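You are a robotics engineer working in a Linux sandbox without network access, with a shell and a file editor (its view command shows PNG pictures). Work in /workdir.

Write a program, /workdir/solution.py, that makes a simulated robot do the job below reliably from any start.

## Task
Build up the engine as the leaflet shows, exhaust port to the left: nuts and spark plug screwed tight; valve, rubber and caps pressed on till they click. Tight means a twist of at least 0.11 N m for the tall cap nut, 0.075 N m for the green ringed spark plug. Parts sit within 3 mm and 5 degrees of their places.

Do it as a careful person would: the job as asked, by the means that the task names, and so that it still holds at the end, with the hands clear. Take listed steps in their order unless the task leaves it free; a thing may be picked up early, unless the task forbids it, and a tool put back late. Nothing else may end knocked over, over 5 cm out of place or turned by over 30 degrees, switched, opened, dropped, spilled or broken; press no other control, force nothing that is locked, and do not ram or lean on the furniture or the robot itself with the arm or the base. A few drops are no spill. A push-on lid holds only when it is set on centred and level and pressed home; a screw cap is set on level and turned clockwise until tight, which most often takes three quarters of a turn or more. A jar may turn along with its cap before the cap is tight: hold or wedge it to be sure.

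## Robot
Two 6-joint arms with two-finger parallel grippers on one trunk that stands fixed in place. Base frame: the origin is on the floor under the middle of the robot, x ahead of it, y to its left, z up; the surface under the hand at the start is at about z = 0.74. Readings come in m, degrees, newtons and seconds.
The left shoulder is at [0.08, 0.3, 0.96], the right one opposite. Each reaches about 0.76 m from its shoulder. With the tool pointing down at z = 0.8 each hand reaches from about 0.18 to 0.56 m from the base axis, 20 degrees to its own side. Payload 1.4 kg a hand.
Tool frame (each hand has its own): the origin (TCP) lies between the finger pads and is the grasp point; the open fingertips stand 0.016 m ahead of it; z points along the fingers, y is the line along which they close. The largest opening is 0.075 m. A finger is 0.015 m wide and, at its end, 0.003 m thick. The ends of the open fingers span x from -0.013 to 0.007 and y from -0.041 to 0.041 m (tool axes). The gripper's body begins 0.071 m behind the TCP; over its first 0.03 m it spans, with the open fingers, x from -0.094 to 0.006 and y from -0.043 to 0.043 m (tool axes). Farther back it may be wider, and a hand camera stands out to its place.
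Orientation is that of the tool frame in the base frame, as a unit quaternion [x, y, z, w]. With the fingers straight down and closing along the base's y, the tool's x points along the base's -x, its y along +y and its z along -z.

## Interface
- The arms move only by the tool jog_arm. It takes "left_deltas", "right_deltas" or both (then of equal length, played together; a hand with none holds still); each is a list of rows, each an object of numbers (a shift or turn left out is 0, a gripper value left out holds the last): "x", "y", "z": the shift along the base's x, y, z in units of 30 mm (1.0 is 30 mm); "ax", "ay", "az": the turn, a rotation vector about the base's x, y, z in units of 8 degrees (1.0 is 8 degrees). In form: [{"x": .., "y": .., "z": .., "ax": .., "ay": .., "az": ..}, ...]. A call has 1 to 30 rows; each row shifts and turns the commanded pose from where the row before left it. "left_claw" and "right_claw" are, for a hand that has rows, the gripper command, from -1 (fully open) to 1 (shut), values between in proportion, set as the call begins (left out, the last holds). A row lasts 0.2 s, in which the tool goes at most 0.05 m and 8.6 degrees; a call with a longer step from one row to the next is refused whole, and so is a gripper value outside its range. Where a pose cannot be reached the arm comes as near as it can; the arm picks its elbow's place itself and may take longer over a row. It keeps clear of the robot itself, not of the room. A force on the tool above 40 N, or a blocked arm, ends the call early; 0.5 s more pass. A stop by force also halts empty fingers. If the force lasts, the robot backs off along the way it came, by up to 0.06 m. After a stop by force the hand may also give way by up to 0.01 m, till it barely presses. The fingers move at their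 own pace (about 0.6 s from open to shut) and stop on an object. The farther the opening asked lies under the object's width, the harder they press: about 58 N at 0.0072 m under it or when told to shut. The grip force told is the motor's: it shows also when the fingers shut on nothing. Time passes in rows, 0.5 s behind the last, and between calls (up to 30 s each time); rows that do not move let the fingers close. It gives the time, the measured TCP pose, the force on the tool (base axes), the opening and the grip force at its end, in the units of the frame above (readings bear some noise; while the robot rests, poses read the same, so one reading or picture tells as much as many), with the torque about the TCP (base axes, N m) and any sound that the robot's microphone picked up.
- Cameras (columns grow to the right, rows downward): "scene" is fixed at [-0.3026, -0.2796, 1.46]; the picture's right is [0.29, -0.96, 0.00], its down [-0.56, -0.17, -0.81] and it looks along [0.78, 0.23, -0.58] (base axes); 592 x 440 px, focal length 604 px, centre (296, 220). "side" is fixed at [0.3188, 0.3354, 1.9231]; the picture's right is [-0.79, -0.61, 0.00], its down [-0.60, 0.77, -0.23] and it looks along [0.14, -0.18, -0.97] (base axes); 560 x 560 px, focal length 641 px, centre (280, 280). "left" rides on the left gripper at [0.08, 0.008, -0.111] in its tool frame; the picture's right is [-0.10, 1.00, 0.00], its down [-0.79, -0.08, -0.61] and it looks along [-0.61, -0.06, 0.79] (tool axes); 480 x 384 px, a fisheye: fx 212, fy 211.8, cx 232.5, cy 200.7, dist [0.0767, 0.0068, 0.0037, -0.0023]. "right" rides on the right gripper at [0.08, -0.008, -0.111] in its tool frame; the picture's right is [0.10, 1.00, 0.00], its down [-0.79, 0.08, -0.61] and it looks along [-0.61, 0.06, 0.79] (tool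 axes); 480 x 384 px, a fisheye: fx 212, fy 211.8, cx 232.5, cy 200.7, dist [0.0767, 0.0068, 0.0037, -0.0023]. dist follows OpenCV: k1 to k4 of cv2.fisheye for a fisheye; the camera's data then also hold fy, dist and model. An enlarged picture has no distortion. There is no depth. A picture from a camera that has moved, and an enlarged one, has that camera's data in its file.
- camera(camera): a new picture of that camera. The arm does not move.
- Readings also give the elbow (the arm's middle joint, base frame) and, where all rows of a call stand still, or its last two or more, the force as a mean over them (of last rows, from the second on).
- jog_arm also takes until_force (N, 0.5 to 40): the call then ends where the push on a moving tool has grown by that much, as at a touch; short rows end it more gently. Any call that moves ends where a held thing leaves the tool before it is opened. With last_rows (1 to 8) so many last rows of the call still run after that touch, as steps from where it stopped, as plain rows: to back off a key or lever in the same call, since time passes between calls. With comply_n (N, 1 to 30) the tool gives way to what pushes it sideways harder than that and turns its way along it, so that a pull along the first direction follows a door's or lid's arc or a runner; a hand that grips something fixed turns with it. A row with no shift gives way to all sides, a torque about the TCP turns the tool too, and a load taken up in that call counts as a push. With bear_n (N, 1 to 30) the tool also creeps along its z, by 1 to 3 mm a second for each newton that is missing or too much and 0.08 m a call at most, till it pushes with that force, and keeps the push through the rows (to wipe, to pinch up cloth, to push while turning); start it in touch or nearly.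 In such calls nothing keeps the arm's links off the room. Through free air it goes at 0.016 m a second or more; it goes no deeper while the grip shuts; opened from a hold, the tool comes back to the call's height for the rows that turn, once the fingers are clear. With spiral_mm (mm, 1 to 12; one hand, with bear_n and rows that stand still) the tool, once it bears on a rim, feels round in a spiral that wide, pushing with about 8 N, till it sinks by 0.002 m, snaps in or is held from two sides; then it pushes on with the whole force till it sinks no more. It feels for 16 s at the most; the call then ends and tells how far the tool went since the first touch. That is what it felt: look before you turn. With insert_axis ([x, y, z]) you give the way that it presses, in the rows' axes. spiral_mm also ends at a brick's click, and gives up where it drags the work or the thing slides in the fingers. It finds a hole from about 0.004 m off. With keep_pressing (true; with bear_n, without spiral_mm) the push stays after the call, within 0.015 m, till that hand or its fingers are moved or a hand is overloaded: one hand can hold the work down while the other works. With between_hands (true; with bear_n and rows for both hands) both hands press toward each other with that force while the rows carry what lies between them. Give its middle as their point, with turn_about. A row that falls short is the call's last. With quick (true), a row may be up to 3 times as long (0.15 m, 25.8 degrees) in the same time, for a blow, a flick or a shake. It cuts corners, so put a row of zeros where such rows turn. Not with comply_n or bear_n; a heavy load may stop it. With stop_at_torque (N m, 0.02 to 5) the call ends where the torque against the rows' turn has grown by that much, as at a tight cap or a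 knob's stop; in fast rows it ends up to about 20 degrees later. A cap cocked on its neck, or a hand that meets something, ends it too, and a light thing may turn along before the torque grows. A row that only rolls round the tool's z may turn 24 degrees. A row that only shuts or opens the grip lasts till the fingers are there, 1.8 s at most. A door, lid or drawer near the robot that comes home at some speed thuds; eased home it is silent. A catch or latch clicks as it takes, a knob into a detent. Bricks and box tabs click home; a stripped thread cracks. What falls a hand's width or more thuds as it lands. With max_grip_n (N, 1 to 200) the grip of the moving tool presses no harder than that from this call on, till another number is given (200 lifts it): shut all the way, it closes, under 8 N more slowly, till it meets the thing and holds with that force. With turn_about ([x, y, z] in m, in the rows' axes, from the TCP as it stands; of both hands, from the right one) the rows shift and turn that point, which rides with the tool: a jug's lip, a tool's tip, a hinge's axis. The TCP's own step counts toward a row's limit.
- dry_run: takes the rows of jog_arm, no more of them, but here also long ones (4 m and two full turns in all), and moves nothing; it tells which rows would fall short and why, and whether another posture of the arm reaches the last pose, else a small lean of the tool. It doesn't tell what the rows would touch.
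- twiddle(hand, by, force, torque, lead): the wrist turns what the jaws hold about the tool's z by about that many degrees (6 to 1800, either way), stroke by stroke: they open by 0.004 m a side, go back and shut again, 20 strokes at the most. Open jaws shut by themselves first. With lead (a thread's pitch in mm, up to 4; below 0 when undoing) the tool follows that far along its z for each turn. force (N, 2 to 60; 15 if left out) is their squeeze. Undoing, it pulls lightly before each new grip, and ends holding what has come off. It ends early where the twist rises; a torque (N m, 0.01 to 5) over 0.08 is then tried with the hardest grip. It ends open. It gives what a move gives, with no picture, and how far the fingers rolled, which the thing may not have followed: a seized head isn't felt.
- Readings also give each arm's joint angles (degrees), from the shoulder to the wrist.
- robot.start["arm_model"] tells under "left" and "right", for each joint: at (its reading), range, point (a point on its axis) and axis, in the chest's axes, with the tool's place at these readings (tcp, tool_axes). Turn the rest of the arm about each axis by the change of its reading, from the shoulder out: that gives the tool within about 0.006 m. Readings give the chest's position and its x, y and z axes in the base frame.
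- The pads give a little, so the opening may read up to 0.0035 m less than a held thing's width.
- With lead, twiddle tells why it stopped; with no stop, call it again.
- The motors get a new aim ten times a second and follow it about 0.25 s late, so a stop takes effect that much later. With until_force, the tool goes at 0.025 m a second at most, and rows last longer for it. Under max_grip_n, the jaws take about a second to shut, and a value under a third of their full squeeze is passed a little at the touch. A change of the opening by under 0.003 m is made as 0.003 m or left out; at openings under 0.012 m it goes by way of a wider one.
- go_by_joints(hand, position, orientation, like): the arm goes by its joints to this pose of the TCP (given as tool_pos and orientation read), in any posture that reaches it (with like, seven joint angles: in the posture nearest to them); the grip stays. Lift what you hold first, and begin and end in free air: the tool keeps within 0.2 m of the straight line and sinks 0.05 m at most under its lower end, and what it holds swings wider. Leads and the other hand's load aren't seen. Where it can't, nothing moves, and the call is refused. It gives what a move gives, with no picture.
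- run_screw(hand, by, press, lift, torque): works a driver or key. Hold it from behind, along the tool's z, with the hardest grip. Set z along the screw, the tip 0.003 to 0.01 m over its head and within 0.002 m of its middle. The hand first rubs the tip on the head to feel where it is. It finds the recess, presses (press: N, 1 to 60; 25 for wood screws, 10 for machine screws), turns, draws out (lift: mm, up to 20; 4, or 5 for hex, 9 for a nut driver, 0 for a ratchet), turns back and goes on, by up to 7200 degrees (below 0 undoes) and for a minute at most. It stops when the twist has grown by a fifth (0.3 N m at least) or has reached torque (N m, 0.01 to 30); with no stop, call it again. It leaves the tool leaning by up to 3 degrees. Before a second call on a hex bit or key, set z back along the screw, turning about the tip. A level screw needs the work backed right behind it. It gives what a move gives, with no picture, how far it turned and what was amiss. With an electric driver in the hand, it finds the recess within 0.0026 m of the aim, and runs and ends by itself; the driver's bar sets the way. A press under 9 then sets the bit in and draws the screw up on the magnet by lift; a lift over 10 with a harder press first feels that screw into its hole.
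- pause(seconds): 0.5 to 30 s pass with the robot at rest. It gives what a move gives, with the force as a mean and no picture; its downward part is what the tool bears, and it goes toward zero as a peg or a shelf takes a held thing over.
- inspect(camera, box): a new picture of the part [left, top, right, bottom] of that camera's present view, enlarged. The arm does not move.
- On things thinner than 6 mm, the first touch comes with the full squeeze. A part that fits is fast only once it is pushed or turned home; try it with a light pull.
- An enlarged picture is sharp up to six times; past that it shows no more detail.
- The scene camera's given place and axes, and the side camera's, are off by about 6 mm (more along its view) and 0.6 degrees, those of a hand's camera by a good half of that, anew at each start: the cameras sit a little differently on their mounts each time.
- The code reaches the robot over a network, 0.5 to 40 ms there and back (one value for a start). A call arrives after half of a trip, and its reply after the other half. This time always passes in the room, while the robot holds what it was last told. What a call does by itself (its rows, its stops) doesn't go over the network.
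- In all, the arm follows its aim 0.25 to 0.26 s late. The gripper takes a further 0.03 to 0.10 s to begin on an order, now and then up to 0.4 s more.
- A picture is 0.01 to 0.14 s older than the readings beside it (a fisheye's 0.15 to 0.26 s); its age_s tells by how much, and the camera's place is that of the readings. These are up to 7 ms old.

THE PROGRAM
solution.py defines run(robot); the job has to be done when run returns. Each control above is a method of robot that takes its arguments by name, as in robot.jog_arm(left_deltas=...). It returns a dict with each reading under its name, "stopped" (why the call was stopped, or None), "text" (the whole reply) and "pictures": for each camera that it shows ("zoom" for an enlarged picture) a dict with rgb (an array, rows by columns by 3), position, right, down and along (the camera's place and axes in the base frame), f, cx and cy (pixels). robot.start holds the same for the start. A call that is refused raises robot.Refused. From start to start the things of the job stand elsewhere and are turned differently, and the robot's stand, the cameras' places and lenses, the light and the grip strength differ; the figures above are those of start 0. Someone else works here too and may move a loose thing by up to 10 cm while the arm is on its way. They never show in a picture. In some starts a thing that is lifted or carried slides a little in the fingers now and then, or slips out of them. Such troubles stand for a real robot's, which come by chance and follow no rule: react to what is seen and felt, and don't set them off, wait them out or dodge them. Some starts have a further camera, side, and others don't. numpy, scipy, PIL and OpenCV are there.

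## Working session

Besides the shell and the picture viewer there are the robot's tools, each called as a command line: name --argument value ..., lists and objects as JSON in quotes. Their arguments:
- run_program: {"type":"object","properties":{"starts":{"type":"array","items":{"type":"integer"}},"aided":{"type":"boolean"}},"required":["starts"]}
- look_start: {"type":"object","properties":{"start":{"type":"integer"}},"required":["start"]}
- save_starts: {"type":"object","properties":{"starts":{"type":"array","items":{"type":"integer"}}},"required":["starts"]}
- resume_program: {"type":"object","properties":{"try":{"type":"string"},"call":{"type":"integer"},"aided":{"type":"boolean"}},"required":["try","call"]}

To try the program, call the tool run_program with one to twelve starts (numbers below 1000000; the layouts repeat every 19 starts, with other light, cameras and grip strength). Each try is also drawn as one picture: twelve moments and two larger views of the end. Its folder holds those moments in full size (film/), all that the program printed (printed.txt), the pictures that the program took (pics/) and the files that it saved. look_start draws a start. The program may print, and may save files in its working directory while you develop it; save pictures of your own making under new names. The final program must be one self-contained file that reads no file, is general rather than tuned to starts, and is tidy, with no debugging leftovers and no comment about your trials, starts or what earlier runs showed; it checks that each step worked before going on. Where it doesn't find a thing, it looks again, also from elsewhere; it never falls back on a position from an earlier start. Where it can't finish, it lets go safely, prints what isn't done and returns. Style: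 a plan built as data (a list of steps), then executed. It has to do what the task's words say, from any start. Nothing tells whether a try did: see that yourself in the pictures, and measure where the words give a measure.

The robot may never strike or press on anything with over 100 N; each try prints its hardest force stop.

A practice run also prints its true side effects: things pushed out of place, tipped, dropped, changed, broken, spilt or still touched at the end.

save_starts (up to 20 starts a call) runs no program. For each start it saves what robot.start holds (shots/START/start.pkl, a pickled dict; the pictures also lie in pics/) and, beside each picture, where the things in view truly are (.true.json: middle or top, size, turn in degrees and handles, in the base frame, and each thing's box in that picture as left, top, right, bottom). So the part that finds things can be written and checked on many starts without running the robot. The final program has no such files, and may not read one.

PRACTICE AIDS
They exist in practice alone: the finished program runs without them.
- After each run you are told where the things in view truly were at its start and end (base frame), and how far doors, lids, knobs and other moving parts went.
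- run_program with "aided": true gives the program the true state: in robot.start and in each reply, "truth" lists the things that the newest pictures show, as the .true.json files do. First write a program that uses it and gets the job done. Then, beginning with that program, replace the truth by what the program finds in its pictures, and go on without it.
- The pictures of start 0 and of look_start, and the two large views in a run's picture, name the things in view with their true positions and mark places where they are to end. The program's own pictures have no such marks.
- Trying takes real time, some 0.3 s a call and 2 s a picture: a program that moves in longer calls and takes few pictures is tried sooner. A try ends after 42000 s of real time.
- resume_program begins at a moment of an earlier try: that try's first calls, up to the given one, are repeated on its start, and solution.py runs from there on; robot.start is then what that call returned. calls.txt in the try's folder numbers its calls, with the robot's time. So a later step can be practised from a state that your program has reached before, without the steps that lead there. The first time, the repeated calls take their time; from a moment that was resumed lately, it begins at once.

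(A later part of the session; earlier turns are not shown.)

View /tmp/a.png

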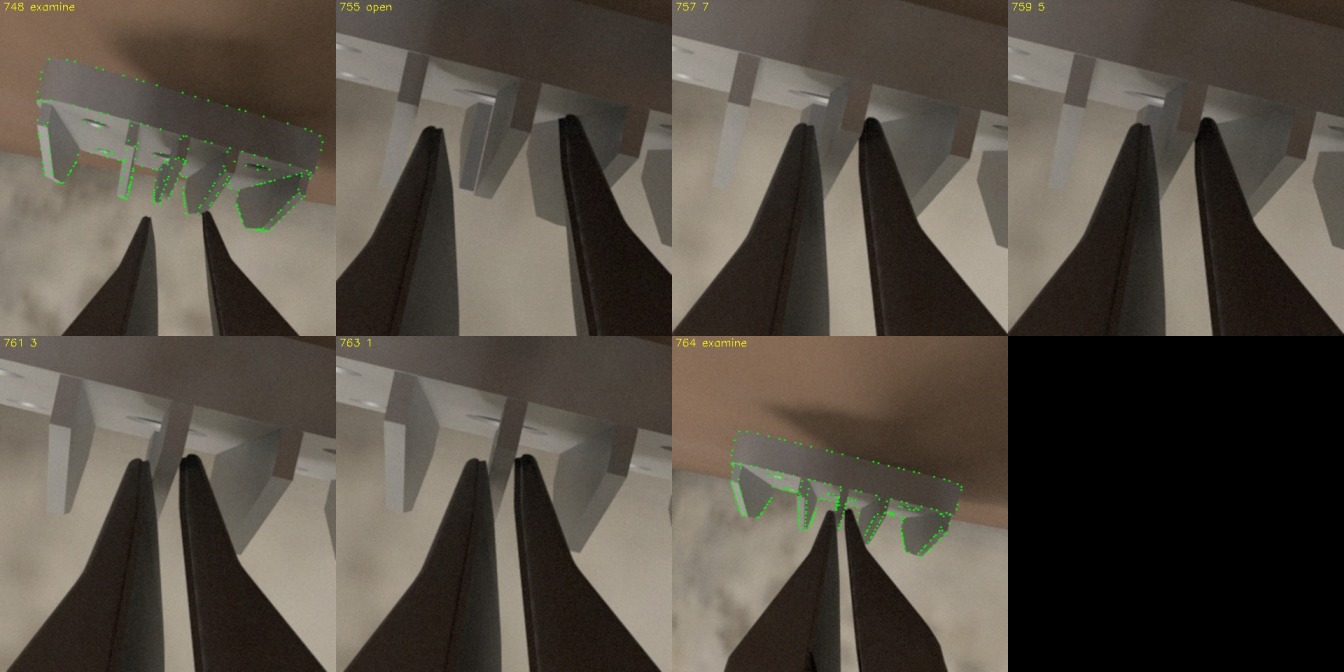

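```bash
cd /workdir; wc -l src/*.py; cat src/j_job.py src/i_plan.py
```

```text
   279 src/a_geometry.py
   259 src/b_shapes.py
   320 src/c_vision.py
   154 src/d_linkage.py
   543 src/e_arm.py
   183 src/f_start.py
   564 src/g_parts.py
   281 src/gr_finder.py
   187 src/gs_survey.py
   545 src/h_skills.py
    24 src/i_plan.py
   344 src/j_job.py
  3683 total


# ---------------------------------------------------------------- carrying the plan out

class Job(Fitter):
    """Does the steps of a plan, checks each, and tries again where one goes wrong."""

    def __init__(self, robot):
        super().__init__(robot)
        self.done, self.attempts, self.tried = 0, 0, []
        self.part, self.worker, self.placed, self.clicks, self.raked = None, None, False, 0, []

    def seat(self, step, spin=np.eye(4), height=0.0):
        """The pose of a step's part, so many mm over its seat."""
        bearer = self.engine if step.bearer is None else self.things(step.bearer)[0]
        return pose(apply(bearer.world(), np.array(step.seat) * MM) + height * MM * Z, self.engine.T[:3, :3]) @ spin

    def goal(self, step, part, arm):
        """The station at which an arm fits a part."""
        point = self.seat(step)[:3, 3]

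        def extra(arm, poses):
            cost = steepness(poses) * (step.finish == "press")
            for T in self.tried:
                cost += 2 * np.exp(-np.sum((poses[:, :3, :3] - T[:3, :3]) ** 2, (1, 2)) / 0.6)
            if step.kind in (DOWEL, NUT):
                cost += 1.5 * (unit(point - (poses @ arm.mount)[:, :3, 3])[:, 2] < -0.94)
            if step.kind is BARREL:
                cost[poses[:, 2, 2] > -math.cos(43 * DEG)] = np.inf
            if step.finish == "screw":
                cost += np.minimum(((np.arccos(-poses[:, 2, 2]) - 36 * DEG) / (25 * DEG)) ** 2 + (poses[:, 2, 0] > 0), 1.5)
                cost += sum(0.4 * (arm.linkage.readings(about(point, rot(-Z * a)) @ poses)[1] < 3 * DEG) for a in (0.7, 1.5))
            return cost

        return Station(arm, part, self.seat(step, height=step.low), self.headroom(step), False, extra)

    def headroom(self, step):
        return (step.gates[0] - step.low) * MM + 0.02

    def moves(self, step, part):
        return plan_moves(self.arms, part, [self.goal(step, part, arm).screen() for arm in self.arms])

    # ---- getting a part into the hand

    def renew(self, part):
        """Have a close look at a loose part, and look for it if it has gone."""
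        return self.look_at(part) or self.search(part.kind, part.centre())

    def choose(self, step):
        """The part to take next, which may be one that is in the way, and the move for it."""
        if not self.loose(step.kind):
            self.search(step.kind, None if self.part is None else self.part.centre())
        parts, options = self.loose(step.kind), []
        for part in sorted(parts, key=lambda one: (one is not self.part, norm(one.centre() - self.engine.centre()))):
            options.append((self.moves(step, part)[1] if len(parts) > 1 else 0, part))
            if options[-1][0] < 2 * REGRASP_COST + 2:
                break
        part = min(options, key=lambda option: option[0])[1]
        self.part = self.renew(part)
        self.part.shunned = part.shunned
        better_seen = part.sure and not self.part.sure and plan_aside(self.arms, self.part)
        if better_seen:
            return self.part, better_seen
        moves, cost = self.moves(step, self.part)
        trace('plan', self.part.name, cost, describe(self, moves))
        arm = self.nearest_arm(self.part.centre())
        if step.kind.drags.any() and (not moves or cost > 4 and remoteness(self.arms, self.part.T)):
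            moves = [move for move in [plan_drag(arm, self.part)] if move] or moves
            trace('drag plan', describe(self, moves))
        if moves:
            return self.part, moves[0]
        return self.clear_way(step, self.part)

    def clear_way(self, step, part):
        """A loose part that keeps the hands from another, and the move that takes it aside; else that other and None."""
        others = [body for body in self.room.bodies if isinstance(getattr(body, "kind", None), Kind)
                  and not body.fitted and body is not part and norm(body.centre() - part.centre()) < 0.2]
        for other in sorted(others, key=lambda body: norm(body.centre() - part.centre()) - body.shape.radius):
            self.room.bodies.remove(other)
            helps = self.moves(step, part)[0]
            self.room.bodies.append(other)
            if helps and plan_aside(self.arms, other):
                other = self.renew(other)
                move = plan_aside(self.arms, other)
                if move:
                    return other, move
        return part, None

    def make_room(self, plan):
        """Take those loose parts aside that will be out of reach once the tall parts of a plan are on."""
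        tall = [Body("ghost", step.kind.shape, self.seat(step)) for step in plan if step.kind.weight]
        for part in self.loose(NUT) + self.loose(WASHER) + self.loose(PLUG) + self.loose(PLUG_CAP):
            bodies, now = self.room.bodies, awkwardness(self.arms, part, part.T)
            self.room.bodies = [body for body in bodies if body not in self.things(BARREL, HEAD)] + tall
            later = awkwardness(self.arms, part, part.T)
            self.room.bodies = bodies
            trace('room', part.name, now, later)
            if later > now + 3:
                part = self.renew(part)
                move = plan_aside(self.arms, part)
                if move:
                    self.take(move, part)
                    self.put_down(move.arm, move.goal)

    def fetch(self, step):
        """Take a step's part, putting it down on the way where need be. Gives the arm and the part's spin."""
        for arm in self.arms:
            if arm.load is not None:
                arm.other.park()
                spin = self.goal(step, arm.load, arm).best() if self.examine_load(arm) else None
                if spin is not None:
                    return arm, spin
                self.put_down(arm)
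        for _ in range(8):
            part, move = self.choose(step)
            if move is None:
                self.raked.append(self.rake(part, self.raked))
                continue
            try:
                seen = self.drag(move, part) if move.drag else self.take(move, part)
            except Trouble:
                holds = part.kind.holds
                part.shunned = part.shunned + np.exp(-np.sum((holds - holds[move.hold]) ** 2, (1, 2)) / 0.15)
                raise
            if move.drag:
                continue
            spin = self.goal(step, part, move.arm).best() if move.final and seen else None
            if spin is not None:
                return move.arm, spin
            self.put_down(move.arm, None if move.final else move.goal)
        raise Trouble(f"no hold on the {step.kind.name} serves")

    # ---- putting it on

    def put_on(self, step, arm, spin):
        """Take the load to its seat and let it go there."""
        part, gate = arm.load, step.gates[0]
        for _ in range(3):
            hold = part.T
            high = self.seat(step, spin, gate + (45 if part.kind.weight else 22))
            arm.travel(arm.postures(high @ inv(hold))[0], rest=3)
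            self.examine_load(arm)
            spin = spin @ inv(part.spun_to(hold)) @ part.T
            if norm(between(hold, part.spun_to(hold)) * SPAN) < 3 * MM:
                break
            spin = self.goal(step, part, arm).best()
            if spin is None:
                raise Trouble(f"the {part.name} has shifted in the fingers")
        way = [self.seat(step, spin, height) @ inv(part.T) for height in np.linspace(step.low, gate + 40, 4)]
        self.tried.append(way[0])
        self.watched = self.watch(arm, self.seat(step, spin, gate), arm.postures(np.array(way))[0])
        trace('watched', self.watched)
        for gate in step.gates:
            self.insert(arm, lambda: self.seat(step, spin, gate), step, gate != step.gates[0])
        finish = {"drop": self.drop, "aim": self.aim, "bed": self.bed, "press": self.press, "screw": self.start}
        try:
            finish[step.finish](step, arm, spin)
        except Trouble as trouble:
            print(f"{part.name}: {trouble}")
        if step.finish == "press" and not self.clicked():
            if self.depth_in(arm, lambda: self.seat(step, spin, gate)) < step.enough * MM:
                raise Trouble(f"the {part.name} has not gone in")
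        self.placed = True
        self.release(arm, max(self.headroom(step), HOVER))
        return arm

    def drop(self, step, arm, spin):
        if gap(self.seat(step), arm.load.world())[2] > (step.low + 3) * MM:
            self.bring_to(arm, self.seat(step, spin), step.low * MM)

    def aim(self, step, arm, spin):
        self.bring_to(arm, self.seat(step, spin), (step.low + 2) * MM)
        self.align(arm, lambda: self.seat(step, spin, step.low - 4), 0.55 * MM, 6)

    def bed(self, step, arm, spin):
        part = arm.load
        self.bring_to(arm, self.seat(step, spin), -2 * MM)
        for force in (3, 5, 7, 9):
            self.follow_load(arm, part.world()[:3, 3])
            trace('bed', G6(self.seat(step, spin), part.world()))
            if self.standing(step, part) < 1.5 * MM:
                break
            arm.shake(part.centre(), 2 * MM, 4 * DEG, force + part.kind.weight / 2)

    def press(self, step, arm, spin):
        part = arm.load
        if gap(self.seat(step), part.world())[2] > 6 * MM:
            self.bring_to(arm, self.seat(step, spin), 2 * MM)
        arm.jaws(0, rows=3)
        for force in (12, 20, 28, 36):
            if self.clicked():
                break
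            arm.press(part.world()[:3, 3], force)
            trace('press', force, self.room.clicks, G6(self.seat(step, spin), part.world()), said(arm.reply))

    def start(self, step, arm, spin):
        """Set the load on its thread, and give it a first turn if there is room for that."""
        part, point = arm.load, self.seat(step)[:3, 3]
        arm.sink(part.world()[:3, 3], 3 * MM)
        arm.other.park()
        poses = np.array([about(point, rot(-Z * k * STRIDE)) @ arm.hand.T for k in range(1, 9)])
        path, room = arm.postures(poses)
        room = np.minimum(room, arm.postures(poses_of(poses[:, :3, 3] + HOVER * exit_way(poses), poses[:, :3, :3]))[1])
        able = [left > 3 * DEG and arm.clearance(q[None], arm.opening + 0.008, [part]) > 2 * MM for q, left in zip(path, room)]
        count = (able + [False]).index(False)
        trace('start', count * 7.5, G6(self.seat(step, spin), part.world()))
        if count:
            arm.follow(path[:count], rest=1, push=arm.leaning(-2 * Z, point))

    # ---- seeing that it is home

    def clicked(self):
        """Whether something has clicked home in this step."""
        return self.room.clicks > self.clicks

    def standing(self, step, part):
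        """How high the highest point of a part's base is over its seat."""
        base = level(polygon(0.7 * part.shape.high[0], 8), 0)
        return float(apply(part.world(), base)[:, 2].max() - self.seat(step)[2, 3])

    def secure(self, step, arm):
        """See that the part which has been let go is home, and help it there if it is not."""
        part = self.part
        spin = min(part.kind.spins, key=lambda spin: norm(gap(self.seat(step, spin), part.world())[3:]))
        for force in (25, 35, 45, 55, None):
            if not self.locate(arm, part, self.hangs(step, spin)):
                self.placed = False
                raise Trouble(f"the {part.name} is not at its seat")
            if step.finish == "screw":
                if self.screw(part, self.seat(step), THREADS[part.kind]):
                    return
                raise Trouble(f"the {part.name} is not tight")
            height = self.standing(step, part)
            trace('standing', height * 1000, self.clicked())
            if height < 2.5 * MM and (self.clicked() or step.finish != "press" or force is None):
                return
            if force is not None:
                arm = self.thumb(part, force) if step.finish == "press" else self.tamp(step, part, spin)
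        raise Trouble(f"the {part.name} does not go home")

    def hangs(self, step, spin):
        """The seat, and the poses in which a part may hang over it."""
        if step.finish == "screw":
            return [self.seat(step, spin @ turn(Z, a * DEG), height) for height in (6, 3, 0, 9) for a in (0, 20, 40)]
        poses = [self.seat(step, spin, height) for height in (0, 4, 8, 11)]
        if step.kind.order == 4:
            across = self.engine.T[:3, :3] @ unit(X - Y)
            poses += [about(poses[1][:3, 3], rot(across * way * 7 * DEG)) @ self.seat(step, spin, 5.5) for way in (1, -1)]
        return poses

    def thumb(self, part, force):
        """Press on the top of a part with the fingertips."""
        top = part.shape.high[2] * Z
        arm = self.touch(part, top, PRESS_OPENINGS.get(part.kind, 0.0))
        arm.press(apply(part.world(), top), force)
        trace('thumb', force, said(arm.reply))
        arm.lift(HOVER * Z, rest=3)
        return arm

    def tamp(self, step, part, spin):
        """Push a hanging part down and towards its place, with a finger on each side of the stud where it is highest."""
        seat, top = self.seat(step, spin), min(part.shape.high[2], 0.012 if part.kind is HEAD else 1)
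        spots = [apply(inv(seat), self.place(x, y)) * [1, 1, 0] + top * Z for x, y in STUDS]
        spot = max((spot for spot in spots if norm(spot[:2]) < part.shape.radius), key=lambda spot: apply(part.world(), spot)[2])
        point, out = apply(part.world(), spot), unit((apply(seat, spot) - self.place(0, 0)) * [1, 1, 0])
        arm = self.touch(part, spot, STRADDLE if part.kind is not DOWEL else 0.008, lambda poses: 2 * (poses[:, :3, 1] @ out) ** 2)
        way = (apply(seat, spot) - point) * [1, 1, 0]
        way += MM * unit(way)
        path = arm.postures(np.array([shifted(arm.hand.T, way * share) for share in np.linspace(0.2, 1, 5)]))[0]
        arm.follow(path, push=arm.leaning(-1.5 * Z, point))
        arm.play([arm.q])
        arm.lift(HOVER * Z, rest=3)
        arm.retreat()
        return arm

    # ---- the whole

    def persist(self, name, action, attempts):
        """Call an action till it goes through. Tells whether it did."""
        for _ in range(attempts):
            try:
                action()
                return True
            except (Trouble, self.robot.Refused, ValueError, IndexError, cv2.error) as trouble:
                print(f"{name}: {trouble}")
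                troubled(self, trouble)
        return False

    def look_round(self):
        """Find the things on the bench, with a second look from nearer if any is missing."""
        self.recover()
        self.survey(self.bench_cells())
        if any(len(self.things(sort)) < sort.count for group in BIG_THINGS + SMALL_THINGS for sort in group):
            self.survey(self.bench_cells(), (0.26, 0.36))
        checkpoint(self, 'surveyed')

    def prepare(self):
        """Get ready for the plan. Tells whether that worked."""
        return all(self.persist("getting ready", stage, 3) for stage in (self.raise_hands, self.get_bearings, self.look_round))

    def attempt(self, step):
        """Go on with a step from wherever the last attempt has left it. Every other time, the part is taken afresh."""
        self.attempts += 1
        self.recover(None if self.attempts % 2 else self.part)
        if step.kind is BARREL and self.attempts in (1, 3):
            self.make_room(PLAN)
        if not self.placed:
            self.worker = self.put_on(step, *self.fetch(step))
            checkpoint(self, 'placed ' + step.kind.name)
        self.secure(step, self.worker)

    def do(self, step):
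        """Do one step, and count its part to the engine from then on. Tells whether that worked."""
        self.part, self.placed, self.worker, self.clicks = None, False, self.arms[0], self.room.clicks
        self.attempts, self.tried, self.raked = 0, [], []
        if not self.persist(step.kind.name, functools.partial(self.attempt, step), ATTEMPTS):
            return False
        T, seat = self.part.world(), self.seat(step)
        middle = (seat if step.finish == "screw" else T)[:2, 3]
        self.part.place(pose((*middle, seat[2, 3]), swing(T[:3, 2], Z) @ T[:3, :3]))
        self.part.hand_over(self.engine)
        self.part.fitted = True
        return True

    def work(self, plan):
        """Do the steps of a plan in their order, up to the first that fails."""
        while self.done < len(plan) and self.do(plan[self.done]):
            self.done += 1
            checkpoint(self, f'done {self.done} {plan[self.done - 1].kind.name}')

    def stand_clear(self):
        """Set down whatever the hands still hold, and take them out of the way."""
        self.recover()
        for arm in self.arms:
            arm.park()


def run(robot):
    job = Job(robot)
    if job.prepare():
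        job.work(PLAN)
    job.persist("standing clear", job.stand_clear, 4)
    left = [step.kind.name for step in PLAN[job.done:]]
    print(f"Not done: {', '.join(left)}." if left else "The engine is built up.")


# ---------------------------------------------------------------- the plan

# Each step puts a part on its seat, a point in the frame of the part that bears it. At each of its gates (heights
# over the seat) the part enters something: it is lined up to within its play, and lowered by a depth, or at least
# by enough; where it sticks, it is stirred under a push. The fingers take it so low over the seat, and then
# finish the work. Lengths are in mm, the push is in N.
Step = collections.namedtuple("Step", "kind bearer seat gates play depth enough push low finish")

PLAN = [
    Step(OIL_CAP, None, (140, -12, 77.8), [10.2], 0.6, 6, 1.3, 6, 0, "press"),
    Step(VALVE, None, (86, 0, 62), [26], 0.8, 12, 6, 4, 0, "press"),
    Step(RUBBER, VALVE, (0, 0, 34), [10], 0.7, 7, 3.5, 9, 0, "press"),
    *[Step(DOWEL, None, (x, y, 87), [STUD_TOP - 87], 0.65, 7, 3, 3, 6, "drop") for x, y in STUDS[:2]],
    Step(BASE_GASKET, None, (0, 0, DECK), [STUD_TOP - DECK], 0.9, 7, 3, 2, 48, "aim"),
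    Step(BARREL, None, (0, 0, 83.5), [STUD_TOP - 93.5, 48.7, 10], 1.0, 7, 3, 4, 0, "bed"),
    Step(HEAD_GASKET, None, (0, 0, 157.5), [STUD_TOP - 157.5], 0.55, 7, 3, 2, 6, "drop"),
    Step(HEAD, None, (0, 0, 159), [STUD_TOP - 159], 0.7, 7, 3, 4, 0, "bed"),
    *[Step(WASHER, None, (x, y, 171), [STUD_TOP - 171], 0.5, 4.5, 1.3, 3, 9.5, "drop") for x, y in STUDS],
    *[Step(NUT, None, (x, y, 173.5), [STUD_TOP - 173.5], 0.6, 6, 2, 3, 2, "screw") for x, y in STUDS],
    Step(PLUG, HEAD, (0, 0, 0), [12], 0.8, 6, 2, 3, 3, "screw"),
    Step(PLUG_CAP, PLUG, (0, 0, 40), [29], 0.7, 7, 3.5, 7, 0, "press"),
]
```

```bash
cd /workdir; cat src/h_skills.py
```

```text
# ---------------------------------------------------------------- handling parts

class Hands(Survey):
    """Taking parts up and putting them down."""

    def examine(self, arm, part, slack=0.012, doubt=0.005, twists=(0, -6, 6, -12, 12)):
        """Find a resting part again in a close picture. Gives its match, or None if other things hide it."""
        view, start = arm.picture(part.centre(), part.shape.radius + slack), part.T.copy()
        motions = [about(part.centre(), rot(Z * a * DEG)) for a in twists]
        whole, shown, sure = (len(visible(view, part, covers, 999)[0])
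                              for covers in ([], self.covers(arm), self.covers(arm) + [self.room.trunk]))
        if shown < 0.25 * whole + 10:
            return None
        match = refind(view, part, self.covers(arm), part.spun(motions), slack, np.array([doubt, doubt, 0.0015]),
                       (1.5 * DEG, 1.5 * DEG, 8 * DEG), np.eye(3))[0]
        trace('examine', part.name, match, G6(start, part.T))
        show(view, [part], 'examine')
        if match < 0.6:
            part.T = start
        return match if match >= 0.6 or sure > 0.7 * shown else None

    def examine_load(self, arm):
        """Find how the part sits in the fingers. Tells whether it was made out."""
        part, axes = arm.load, arm.hand.T[:3, :3]
        arm.check_load()
        start, tips, best = part.T.copy(), apply(arm.hand.T, [0, 0, 0.01]), (0.5, part.T.copy())
        for slack, most, handicap in ((0.006, 12, 0), (0.016, 30, 0.06)):
            view = arm.picture(part.centre(), part.shape.radius + slack + 0.002)
            motions = [about(tips, rot(axes[:, 1] * a * DEG)) for a in sorted(range(-most, most + 1, 6), key=abs)]
            match, edges = refind(view, part, self.covers(arm), part.spun(motions), slack, np.array([0.25, 0.1, 0.25]) * slack,
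                                  (2 * DEG, 5 * DEG, 3 * DEG), axes)
            trace('load', part.name, match, edges, G6(start, part.T), 'opening', arm.opening * 1000)
            show(view, [part], 'load')
            best = max(best, (match * min(edges / 30, 1) - handicap, part.T), key=lambda result: result[0])
            part.T = start
            if match > part.kind.plain:
                break
        part.T = best[1]
        if part.shape.radius > 0.04 and best[0] < part.kind.plain:
            return hunt(view, part, self.covers(arm), tips, axes, best[0], part.kind.plain + 0.08) > 0.6
        return best[0] > 0.5

    def get_level(self, arm, point):
        """Learn from a wide picture of the big things round a point how high the hand is."""
        view = arm.picture(point, 0.16)
        bodies = [body for body in self.things(BLOCK, BOARD, RACK) if norm(body.centre() - point) < 0.2]
        free = [arm.hand.doubt(0.002, 0.005)] + [body.doubt((0.003, 0.003, 1e-5), (1e-5, 1e-5, 0.02)) for body in bodies]
        fit([(view, body) for body in bodies + [self.engine]], free, self.covers(arm), reach=6 * MM)
        trace('level', G6(arm.hand.prior, arm.hand.T))
        arm.learn()

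    def grasp(self, move, part, force):
        """Shut the fingers on a part, with a look at it from several heights on the way down."""
        arm, start, way = move.arm, part.T, exit_way(part.T @ move.grasp)

        def tool(height):
            return shifted(part.spun_to(start) @ move.grasp, height * way)

        arm.other.park()
        arm.jaws(move.opening)
        heights = [0.08, HOVER, 0.014]
        path, room = arm.postures(np.array([tool(height) for height in np.linspace(0.08, HOVER, 4)]))
        if room.min() < 2 * DEG or arm.free(path) < 7 * MM:
            del heights[0]
        arm.travel(arm.postures(tool(heights[0]))[0], rest=3)
        self.get_level(arm, part.centre())
        seen = False
        for height in heights:
            if height < heights[0]:
                arm.glide(tool(height), step=0.007, rest=3, free=True)
            match = self.examine(arm, part, *((0.004, 0.001) if seen else (0.012, 0.002)))
            if match is not None and match < 0.6 and seen:
                match = self.examine(arm, part, 0.012, 0.002)
            if match is not None and match < (0.42 if seen else 0.6) and height <= HOVER:
                raise Trouble(f"the {part.name} is not where it was")
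            seen |= match is not None and match >= 0.6
        arm.glide(tool(MM), step=0.005)
        thin = part.shape.high[2] < 3 * MM
        arm.settle(tool(-0.5 * MM * thin), tries=9)
        if thin and gap(tool(0), arm.hand.T)[2] > 0.4 * MM:
            arm.sink(arm.hand.T[:3, 3], gap(tool(0), arm.hand.T)[2] + 0.6 * MM)
        arm.jaws(0, force, rows=7)
        trace('grip', arm.opening * 1000, 'of', move.width * 1000, arm.reply[arm.side + '_grasp_force'], G6(tool(0), arm.hand.T))
        if not 0.55 * move.width < arm.opening < move.width + (9 if move.drag else 4) * MM:
            arm.jaws(move.opening, rows=4)
            arm.lift(HOVER * way)
            raise Trouble(f"the fingers have missed the {part.name}")
        return (inv(arm.hand.T) @ tool(0))[1, 3] * Y

    def take(self, move, part):
        """Pick a part up. Tells whether it was made out in the fingers."""
        arm, way = move.arm, exit_way(part.T @ move.grasp)
        centring = self.grasp(move, part, part.kind.grip)
        part.T, part.parent = shifted(move.skew @ inv(arm.hand.T) @ part.T, -centring), arm.hand
        arm.load, arm.gripped = part, arm.opening
        arm.lift(HOVER * way, rest=3)
        arm.retreat()
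        return self.examine_load(arm)

    def drag(self, move, part):
        """Slide a part over the bench to where it can be picked up."""
        arm = move.arm
        self.grasp(move, part, 20)
        self.examine(arm, part, 0.02, twists=range(-36, 37, 6))
        motions = way_nearer(arm, part)
        poses, pull = motions @ arm.hand.T, unit(apply(motions[-1], part.centre()) - part.centre())
        path = arm.divided([arm.q, *arm.postures(poses)[0]], 0.008, 3 * DEG)[1:]
        trace('drag', pull, G6(part.T, motions[-1] @ part.T), len(path))
        arm.follow(path, push=np.outer(np.linspace(1, 0.5, len(path)), arm.leaning(0.7 * part.kind.weight * pull, poses[0, :3, 3])))
        trace('dragged', arm.opening * 1000, G6(poses[-1], arm.hand.T))
        if arm.opening > 0.5 * move.width:
            part.T = motions[-1] @ part.T
        arm.play([arm.q] * 2)
        arm.jaws(move.opening, rows=4)
        arm.lift(HOVER * exit_way(arm.hand.T), step=0.006)
        arm.retreat()

    def rake(self, part, arm, T, shift, force):
        """Set the fingertips on a part, in a pose of the hand, and draw it along by a shift while they push down."""
        centre = part.centre()
        trace('rake', arm.side, shift * 1000, angle(T[:3, 2], -Z) / DEG)
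        arm.other.park()
        arm.jaws(0, 20, rows=3)
        arm.travel(arm.postures(shifted(T, HOVER * Z))[0], rest=3)
        self.get_level(arm, centre)
        if (self.examine(arm, part, doubt=0.002) or 1) < 0.42:
            raise Trouble(f"the {part.name} is not where it was")
        T = shifted(T, part.centre() - centre + 4 * MM * Z)
        arm.glide(T, step=0.007, free=True)
        if part.kind is not HEAD:
            arm.settle(T)
        trace('rake at', G6(T, arm.hand.T))
        arm.sink(T[:3, 3], gap(T, arm.hand.T)[2] + 6 * MM)
        trace('rake down', G6(T, arm.hand.T))
        shares = np.r_[np.linspace(0, 1, max(round(norm(shift) / 0.008), 10)), 1, 1, 1]
        path = arm.postures(np.array([shifted(arm.hand.T, shift * share) for share in shares]))[0]
        lead = arm.leaning(0.7 * part.kind.weight * unit(shift) - force * Z, T[:3, 3])
        arm.follow(path, rest=1, push=np.outer(np.r_[np.ones(len(path) - 1), 0.3], lead))
        trace('raked', G6(shifted(T, shift), arm.hand.T))
        arm.play([arm.q])
        arm.lift(HOVER * Z)
        arm.retreat()
        part.T = shifted(part.T, 0.7 * shift)

    def release(self, arm, rise=HOVER, margin=3 * MM):
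        arm.load.hand_over(None)
        arm.load = None
        arm.play([arm.q] * 2)
        arm.jaws(min(arm.opening + 2 * margin + 1.5 * MM, MOST_OPEN), rows=4)
        arm.lift(rise * exit_way(arm.hand.T), step=0.006, rest=3)

    def put_down(self, arm, planned=None):
        """Set the load on the bench: as planned, if the hold allows it."""
        part = arm.load
        for _ in range(3):
            spin = None if planned is None else Station(arm, part, planned, taking=False).best()
            T, hold = way_down(arm) if spin is None else planned @ spin, part.T
            arm.travel(arm.postures(shifted(T, 0.025 * Z) @ inv(hold))[0], rest=3)
            self.examine_load(arm)
            T = T @ inv(part.spun_to(hold)) @ part.T
            if norm(between(hold, part.spun_to(hold)) * SPAN) < 4 * MM:
                break
        self.get_level(arm, T[:3, 3])
        arm.glide(shifted(T, 4 * MM * Z) @ inv(part.T), step=0.007, rest=0)
        arm.glide(shifted(T, -4 * MM * Z) @ inv(part.T), step=0.002)
        trace('put down', spin is not None, G6(T, part.world()))
        self.release(arm, margin=5 * MM)
        part.T = pose((*part.T[:2, 3], T[2, 3]), T[:3, :3])
        part.T = part.rested(self.room)

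    def recover(self, keep=None):
        """Bring both hands into the open, and empty but for a part that may be kept."""
        for arm in self.arms:
            if arm.load is not None:
                arm.play([arm.q] * 3)
            if arm.has_lost():
                arm.load.hand_over(None)
                arm.load = None
            if arm.load is None and arm.reply[arm.side + "_grasp_force"] > 4:
                arm.jaws(min(arm.opening + 0.008, MOST_OPEN), rows=4)
            arm.retreat()
        for arm in self.arms:
            if arm.load not in (None, keep):
                arm.other.park()
                self.put_down(arm)


# ---------------------------------------------------------------- fitting parts

class Fitter(Hands):
    """Work at the engine."""

    def __init__(self, robot):
        super().__init__(robot)
        self.tips, self.watched = None, False

    def marks(self, point):
        """The things on the engine by which a camera finds its place near a point."""
        self.tips = self.tips or Body("tips", stud_tips_shape(), np.eye(4), self.engine)
        return [self.engine, self.tips] + [body for body in self.room.bodies if getattr(body, "fitted", False)
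                                           and norm(body.centre() - point) < 0.07 + 1.5 * body.shape.radius]

    def wide_view(self, arm, point):
        """A picture of a point and of much of the engine."""
        view = arm.picture((point + self.place(30, 0, 70)) / 2, 0.11)
        view.covers += self.covers(arm)
        return view

    def lock_on(self, view, marks):
        """Fit a hand's pose to the marks in its picture, from further first guesses if need be. Gives the match."""
        arm, pairs, results = view.arm, [(view, body) for body in marks], []
        told = arm.hand.T

        def first_guesses():
            yield told
            yield arm.modelled()
            for body in sorted(marks, key=lambda body: -len(visible(view, body, [], 999)[0]))[:2]:
                arm.hand.T = arm.modelled()
                shrink = max(2, round(0.0007 / view.pixel_size(body.centre())))
                for _, _, glance in guesses(view, body, [], [np.eye(4)], 20, shrink):
                    yield inv(glance) @ arm.modelled()

        for guess in first_guesses():
            arm.hand.T = guess
            arm.hand.doubt(0.003, 0.01)
            fit(pairs, [arm.hand], reach=6 * MM)
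            match = overall(fit(pairs, [arm.hand], reach=1.5 * MM))
            results.append((match - 0.03 * bool(results) - 4 * norm(gap(told, arm.hand.T)[:3]), match, arm.hand.T))
            if match > 0.78:
                break
        _, match, arm.hand.T = max(results, key=lambda result: result[0])
        trace('lock', arm.side, np.array([r[1] for r in results]), G6(told, arm.hand.T))
        if match < 0.5:
            arm.hand.T = told
        return match

    def orient(self, arm, point):
        """Learn from a wide picture of the engine where the hand is. Gives the match."""
        match = self.lock_on(self.wide_view(arm, point), self.marks(point))
        arm.learn()
        return match

    def watch(self, arm, mouth, path):
        """Bring the other arm's camera to where it sees a mouth from the side. Tells whether it got there."""
        part, point = arm.load, mouth[:3, 3]
        hand = Frame(shifted(mouth, 3 * MM * Z) @ inv(part.T))
        bodies = [Body(body.name, body.shape, body.T, hand) for body in arm.cover()]
        bodies += [body for body in self.room.bodies if body is not part]
        ahead = unit(point - apply(hand.T, arm.mount[:3, 3]))
        held = Body(part.name, part.shape, part.T, hand)

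        def want(eyes):
            return 6 * (unit(point - eyes) @ ahead) ** 2

        def sees(share, eye):
            points = apply(held.world(), part.shape.outline(apply(inv(held.world()), eye))[0])
            points = points[thinned(len(points), 200)]
            points = points[unhidden(eye, points, [held], held)]
            rim = point + level(polygon(4 * MM, 6), 1.5 * MM)
            return unhidden(eye, points, bodies).mean() > share and unhidden(eye, rim, bodies).mean() > 0.8

        for share in (0.55, 0.3):
            if arm.other.face(point, (0.19, 0.3), (10, 42), want, functools.partial(sees, share), path):
                arm.other.play([arm.other.q])
                return True
        return False

    def close_ups(self, arm, point, radius):
        """Pictures of a point from the hand that holds the load, and from the one that watches."""
        views = [one.picture(point, radius) for one in [arm, arm.other][:1 + self.watched]]
        for view in views:
            view.covers += self.covers(view.arm)
        return views

    def triangulate(self, arm):
        """Find with both cameras how the load sits, from many first guesses of its tilt and its distance."""
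        part, start, axes, results = arm.load, arm.load.world(), arm.hand.T[:3, :3], []
        own, other = self.close_ups(arm, part.centre(), part.shape.radius + 0.012)
        sight = unit(part.centre() - own.eye())
        tilts = range(-32, 33, 8) if part.shape.radius < 0.025 else (0,)
        motions = [shifted(about(part.centre(), rot(axes[:, 1] * tilt * DEG)), far * MM * sight)
                   for tilt in tilts for far in np.arange(-9, 10, 1.5)]
        for motion in [np.eye(4)] + [motion for _, motion, _ in guesses(other, part, [], motions, 2, 2, keep=5)]:
            part.place(motion @ start)
            part.doubt((0.002, 0.0006, 0.002), (2 * DEG, 5 * DEG, 3 * DEG), axes)
            fit([(own, part), (other, part)], [part], reach=1.5 * MM)
            matches = fit([(own, part), (other, part)], [part], reach=MM)
            results.append((np.mean([m if edges > 20 else 0.5 for m, edges in matches]) - 0.015 * bool(results), part.world()))
        match, T = max(results, key=lambda result: result[0])
        part.place(T if match > 0.6 else start)
        trace('triangulate', np.array([m for m, _ in results]), G6(start, part.world()))
        for view in (own, other): show(view, [part], 'triangulate')

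    def make_out(self, arm, point):
        """Find the hands' poses and that of the load from scratch."""
        self.orient(arm, point)
        self.watched = self.watched and self.orient(arm.other, point) > 0.55
        self.examine_load(arm)
        if self.watched:
            self.triangulate(arm)

    def line_up(self, arm, point):
        """Find how the load stands to the engine, from a wide picture and close ones. Gives the load's match."""
        part, marks = arm.load, self.marks(point)
        arm.check_load()
        wide = self.wide_view(arm, point)
        views = self.close_ups(arm, (point + part.centre()) / 2, max(0.04, part.shape.radius + 0.005))
        self.lock_on(wide, marks)
        loose = 1.0 if len(visible(views[0], part, [], 99)[0]) > 30 else 0.15
        free = [arm.hand.doubt(0.002, 0.007), arm.other.hand.doubt(0.0005, 0.001),
                part.doubt(loose * np.array([2, 0.6, 2]) * MM, loose * np.array([1, 3, 2]) * DEG, arm.hand.T[:3, :3])]
        free += [body.doubt((0.3 * MM, 0.3 * MM, 1e-5), (1e-4, 1e-4, 0.3 * DEG)) for body in marks[2:]]
        scene = [(view, body) for view in views + [wide] for body in marks]
        fit(scene, free, reach=1.5 * MM)
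        fit([(view, part) for view in views], [part], reach=3 * MM)
        results = fit([(view, part) for view in views] + scene, free, reach=MM)
        trace('line up', np.array(results[:len(views)]).T.ravel(), 'marks', np.array([overall(results[len(views) + k * len(marks):][:len(marks)]) for k in range(len(views) + 1)]), G6(arm.hand.prior, arm.hand.T)[:3], G6(arm.other.hand.prior, arm.other.hand.T)[:3], 'part', G6(part.prior, part.T))
        for view in views: show(view, [part] + marks, 'line up', view.covers)
        arm.learn()
        arm.other.hand.T = arm.other.hand.prior
        for body in marks[2:]:
            body.T = blend(body.prior, body.T, 0.3 * (overall(results[len(views):]) > 0.75))
        return min([match for match, edges in results[:len(views)] if edges > 20], default=0.0)

    def follow_load(self, arm, point):
        """Keep track of how the load stands to the engine. Tells whether it was made out."""
        if self.line_up(arm, point) > 0.6:
            return True
        self.make_out(arm, point)
        return self.line_up(arm, point) > 0.45

    def align(self, arm, mouth, play, rounds=12):
        """Bring the load in line with a pose some millimetres under it. Gives its height over that pose."""
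        part, blind = arm.load, 0
        lever = float(np.clip(part.shape.radius, 0.018, 0.04))
        for count in range(rounds + 1):
            blind += not self.follow_load(arm, mouth()[:3, 3])
            if blind > 2:
                raise Trouble(f"the {part.name} cannot be made out over its seat")
            way, error = arm.sinking(part.world()[:3, 3]), gap(part.world(), part.over(mouth()))
            height = -error[2]
            shoulder = arm.linkage.jacobian(arm.q, part.world()[:3, 3])[:, 1]
            error -= shoulder * error[2] / shoulder[2]
            trace('off', error[:2] * 1000, 'height', height * 1000, error[3:] / DEG)
            if not 2.5 * MM < height < 10 * MM:
                error[:3] += way * (height - 6 * MM) / -way[2]
            error[3:5] *= max(0, 1 - 1.7 * DEG / max(norm(error[3:5]), 1e-9))
            weights = np.diag([1, 1, 1, lever, lever, lever if part.kind.order else 0])
            weights[:3, :3] -= 0.7 * np.outer(way, way)
            if count == rounds or norm(weights @ error) < play * (1 + count / 16):
                return height
            if norm(weights @ error) > 5 * MM:
                self.bring_to(arm, mouth(), 7 * MM)
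            else:
                arm.nudge_by(error, part.world()[:3, 3], weights)

    def bring_to(self, arm, T, height, **options):
        arm.glide(shifted(arm.load.over(T), height * Z) @ inv(arm.load.T), step=0.005, **options)

    def depth_in(self, arm, mouth):
        """How deep the load is in an opening; below zero if it is not in line with it, or not to be made out."""
        if not self.follow_load(arm, mouth()[:3, 3]):
            return -1.0
        error = gap(arm.load.over(mouth()), arm.load.world())
        way = arm.sinking(arm.load.world()[:3, 3])
        trace('lowered', error * np.repeat([1000, 1 / DEG], 3))
        astray = min(norm(error[:2]), norm(error[:2] - way[:2] * error[2] / way[2]))
        return max(-error[2], 0) if astray < (4 if arm.load.kind.weight else 2.5) * MM else -astray

    def insert(self, arm, mouth, step, guided):
        """Bring the load over a pose at which it enters an opening, and lower it into that.

        A guided load is on the studs already, and cannot be far off."""
        part = arm.load
        for count in range(4):
            arm.anchor()
            if count or not guided:
                self.make_out(arm, mouth()[:3, 3])
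            self.bring_to(arm, mouth(), 7.5 * MM, free=not guided)
            height = self.align(arm, mouth, step.play * MM * (1 + 0.5 * guided), 3 if guided else 12)
            arm.sink(part.world()[:3, 3], height + step.depth * MM)
            depth = self.depth_in(arm, mouth)
            if 0 <= depth < step.enough * MM:
                arm.shake(part.world()[:3, 3], 1.3 * MM, 0, step.push)
                depth = self.depth_in(arm, mouth)
            if depth >= step.enough * MM:
                return
            self.bring_to(arm, mouth(), 12 * MM)
        raise Trouble(f"the {part.name} does not go on")

    def look_from(self, arm, part, eyes):
        """Take an arm's camera to where it sees a part on the engine, away from these earlier places."""
        covers = [body for body in self.room.bodies if body is not part]
        points = apply(part.world(), part.shape.edges[thinned(len(part.shape.edges), 60), :3])

        def want(places):
            return sum(5 * np.exp(-np.sum((places - eye) ** 2, 1) / 0.12 ** 2) for eye in eyes)

        arm.other.park()
        return arm.face(part.centre(), (0.17 + part.shape.radius, 0.3 + part.shape.radius), (25, 75), want,
                        lambda eye: unhidden(eye, points, covers).mean() > 0.3)

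    def locate(self, arm, part, poses):
        """Find which of these poses, roughly, a part on the engine has. Tells whether it has one."""
        point, eyes = apply(poses[0], part.shape.middle), []
        for count in range(4):
            part.place(poses[0])
            if count and not self.look_from(arm, part, eyes):
                arm = arm.other
                continue
            eyes.append(apply(arm.hand.T, arm.mount[:3, 3]))
            if self.orient(arm, point) < 0.55:
                continue
            view, results = arm.picture(point, part.shape.radius + 0.015), []
            for T in poses:
                part.place(T)
                fit([(view, part)], [part.doubt(2 * MM, 4 * DEG)], self.covers(arm), reach=3 * MM)
                match, edges = fit([(view, part)], [part], self.covers(arm), MM)[0]
                results.append((match * min(edges / 25, 1), part.world()))
            match, T = max(results, key=lambda result: result[0])
            part.place(T if match > 0.62 else poses[0])
            trace('locate', part.name, np.array([m for m, _ in results]), G6(poses[0], T))
            show(view, [part], 'locate', self.covers(arm))
            if match > 0.62:
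                return True
        return False

    def touch(self, part, spot, opening, dislike=lambda poses: 0):
        """Set the fingertips of one hand on a spot of a part, given in the part's frame. Gives the arm."""
        point = apply(part.world(), spot)
        poses = fingertips(point + MM * Z)
        rise = max(HOVER, self.place(0, 0, STUD_TOP + 10)[2] - point[2]) if opening == STRADDLE else HOVER
        arm, T = best_touch(self.arms, poses, steepness(poses) + dislike(poses), opening, [part], rise)
        if arm is None:
            raise Trouble(f"no hand reaches the {part.name}")
        arm.other.park()
        arm.jaws(opening, 20, rows=3)
        arm.travel(arm.postures(shifted(T, rise * Z))[0], rest=3)
        self.orient(arm, point)
        arm.glide(shifted(T, 5 * MM * Z), step=0.008, free=True)
        self.orient(arm, point)
        arm.settle(shifted(T, 4 * MM * Z))
        arm.sink(point, 7 * MM)
        return arm

    def stroke(self, part, seat, thread):
        """The arm and the hand poses of the longest clockwise stroke that can be made on a seated part."""
        options = []
        for arm, lean in itertools.product(self.arms, range(24, 72, 6)):
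            hold = pinch((0, 0, thread.height), Y, 0, thread.reach, [lean])[0][0]
            yaws = heading(seat[:3, 3] - arm.linkage.foot) - np.arange(-16, 17) * STRIDE
            poses = poses_of(seat[:3, 3], turns(2, yaws)) @ hold
            q, room = arm.linkage.readings(poses)
            room = np.minimum(room, arm.linkage.readings(poses_of(poses[:, :3, 3] + (thread.rise + 8) * MM * Z, poses[:, :3, :3]))[1])
            gaps = np.array([arm.clearance(one[None], thread.opening, [part]) if r > 0 else -1 for one, r in zip(q, room)])
            costs = 2 * np.exp(-np.maximum(room, 0) / (5 * DEG)) + np.exp(-np.maximum(gaps, -MM) / (1.5 * MM))
            costs[(room < 3 * DEG) | (gaps < -MM)] = np.inf
            for steps in (16, 12, 8):
                windows = np.lib.stride_tricks.sliding_window_view(costs, steps + 1).max(1)
                first = int(windows.argmin())
                if windows[first] < np.inf:
                    options.append((16 / steps + lean / 90 + windows[first], arm, poses[first:first + steps + 1]))
        if not options:
            raise Trouble(f"no hand can turn the {part.name}")
        return min(options, key=lambda option: option[0])[1:]

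    def gauge(self, arm, part, seat, height):
        """How high a part on its thread stands over its seat; the expected height if it is not to be made out."""
        self.orient(arm, seat[:3, 3])
        start = shifted(part.over(seat), height * Z)
        part.place(start)
        view = arm.picture(part.centre(), part.shape.radius + 0.01)
        match = refind(view, part, self.covers(arm), part.spun([np.eye(4)]), 0.004, np.array([0.0005, 0.0005, 0.003]),
                       (2 * DEG, 2 * DEG, 10 * DEG), np.eye(3))[0]
        show(view, [part], 'gauge')
        trace('gauge', match, gap(seat, part.world())[:3] * 1000, 'tilt', angle(part.world()[:3, 2], Z) / DEG, 'phase', heading(part.world()[:3, 0]) / DEG % 60)
        if match < 0.6:
            part.place(start)
        return gap(seat, part.world())[2]

    def turn_once(self, arm, poses, thread, force=None):
        """Make a stroke that pushes down with a force, or an idle one over the part. Gives the twist at two points.

        It begins and ends over the first pose: open fingers that turn beside the part would catch on it.
        It is cut short where the part, being tight, forces the fingers aside."""
        high = poses_of(poses[:, :3, 3] + thread.rise * MM * Z, poses[:, :3, :3])
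        path, grip, twists = arm.postures(high)[0], {}, []
        arm.anchor()
        if force:
            for _ in range(3):
                arm.settle(high[0], 2.5 * MM, 3)
                arm.glide(poses[0], step=0.006, rest=1)
                trace('  down', G6(poses[0], arm.hand.T))
                if norm(gap(poses[0], arm.hand.T)[:3]) < 6 * MM:
                    break
                arm.glide(high[0], step=0.006)
            arm.settle(poses[0], 3 * MM, 2)
            path, grip = arm.postures(poses)[0], dict(wait=6, **arm.claw(0, thread.grip))
        for begin, end, options in ((1, len(path) - 4, grip), (len(path) - 4, len(path), {})):
            arm.follow(path[begin:end], rest=1, push=arm.leaning(-(force or 0) * Z, poses[0, :3, 3]), **options)
            twists.append(arm.reply[arm.side + "_ft_torque"][2])
            astray = gap(*arm.linkage.true(np.array([path[end - 1], arm.q]))[2])
            trace('  twist', twists[-1], arm.opening * 1000, astray * np.repeat([1000, 1 / DEG], 3))
            if arm.opening < 0.008:
                raise Trouble("the fingers have missed it in a stroke")
            if force and norm(astray[:2]) > 4.5 * MM:
                break
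        back = arm.postures(high[:end][::-1])[0]
        rising = np.linspace(path[end - 1], back[0], 4)[[1, 2, 3, 3]]
        arm.follow(np.vstack([rising, back]), wait=3, **arm.claw(thread.opening))
        return np.array([twists[0], twists[1] if len(twists) > 1 else np.nan])

    def screw(self, part, seat, thread):
        """Turn a part that stands on its thread till it sinks no more and the fingers slip. Tells whether it is tight."""
        arm, poses = self.stroke(part, seat, thread)
        trace('stroke', arm.side, len(poses), angle(poses[0, :3, 2], -Z) / DEG)
        strokes, sinks = round(64 / (len(poses) - 1)), (len(poses) - 1) * STRIDE / (2 * math.pi) * thread.pitch
        height = gap(seat, part.world())[2]

        def stroke():
            return poses_of(poses[:, :3, 3] + height * Z, poses[:, :3, :3])

        arm.other.park()
        arm.jaws(thread.opening)
        arm.travel(arm.postures(shifted(stroke()[0], (thread.rise + 8) * MM * Z))[0], rest=3)
        height = before = self.gauge(arm, part, seat, height)
        arm.glide(shifted(stroke()[0], thread.rise * MM * Z), step=0.006)
        easy, slips, stalls = [self.turn_once(arm, stroke(), thread)], 0, 0
        for count in range(1, 10 * strokes):
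            twists = self.turn_once(arm, stroke(), thread, min(2 + 2 * stalls, 6))
            slips = slips + 1 if np.nanmax(twists - np.nanmedian(easy, 0)) > thread.twist else 0
            if not slips:
                easy.append(twists)
                height = max(height - sinks, min(height, 0))
            if count % strokes == 0 or slips == 3:
                height = self.gauge(arm, part, seat, height)
            if count % strokes == 0:
                stalls, before = (stalls + 1 if before - height < 0.35 * strokes * sinks else 0), height
            firm = slips + 1.5 * stalls
            if firm >= 2.5 and height < 1.3 * MM or firm >= 7:
                break
        arm.lift(0.012 * Z)
        return firm >= 2.5 and height < 2.5 * MM
```

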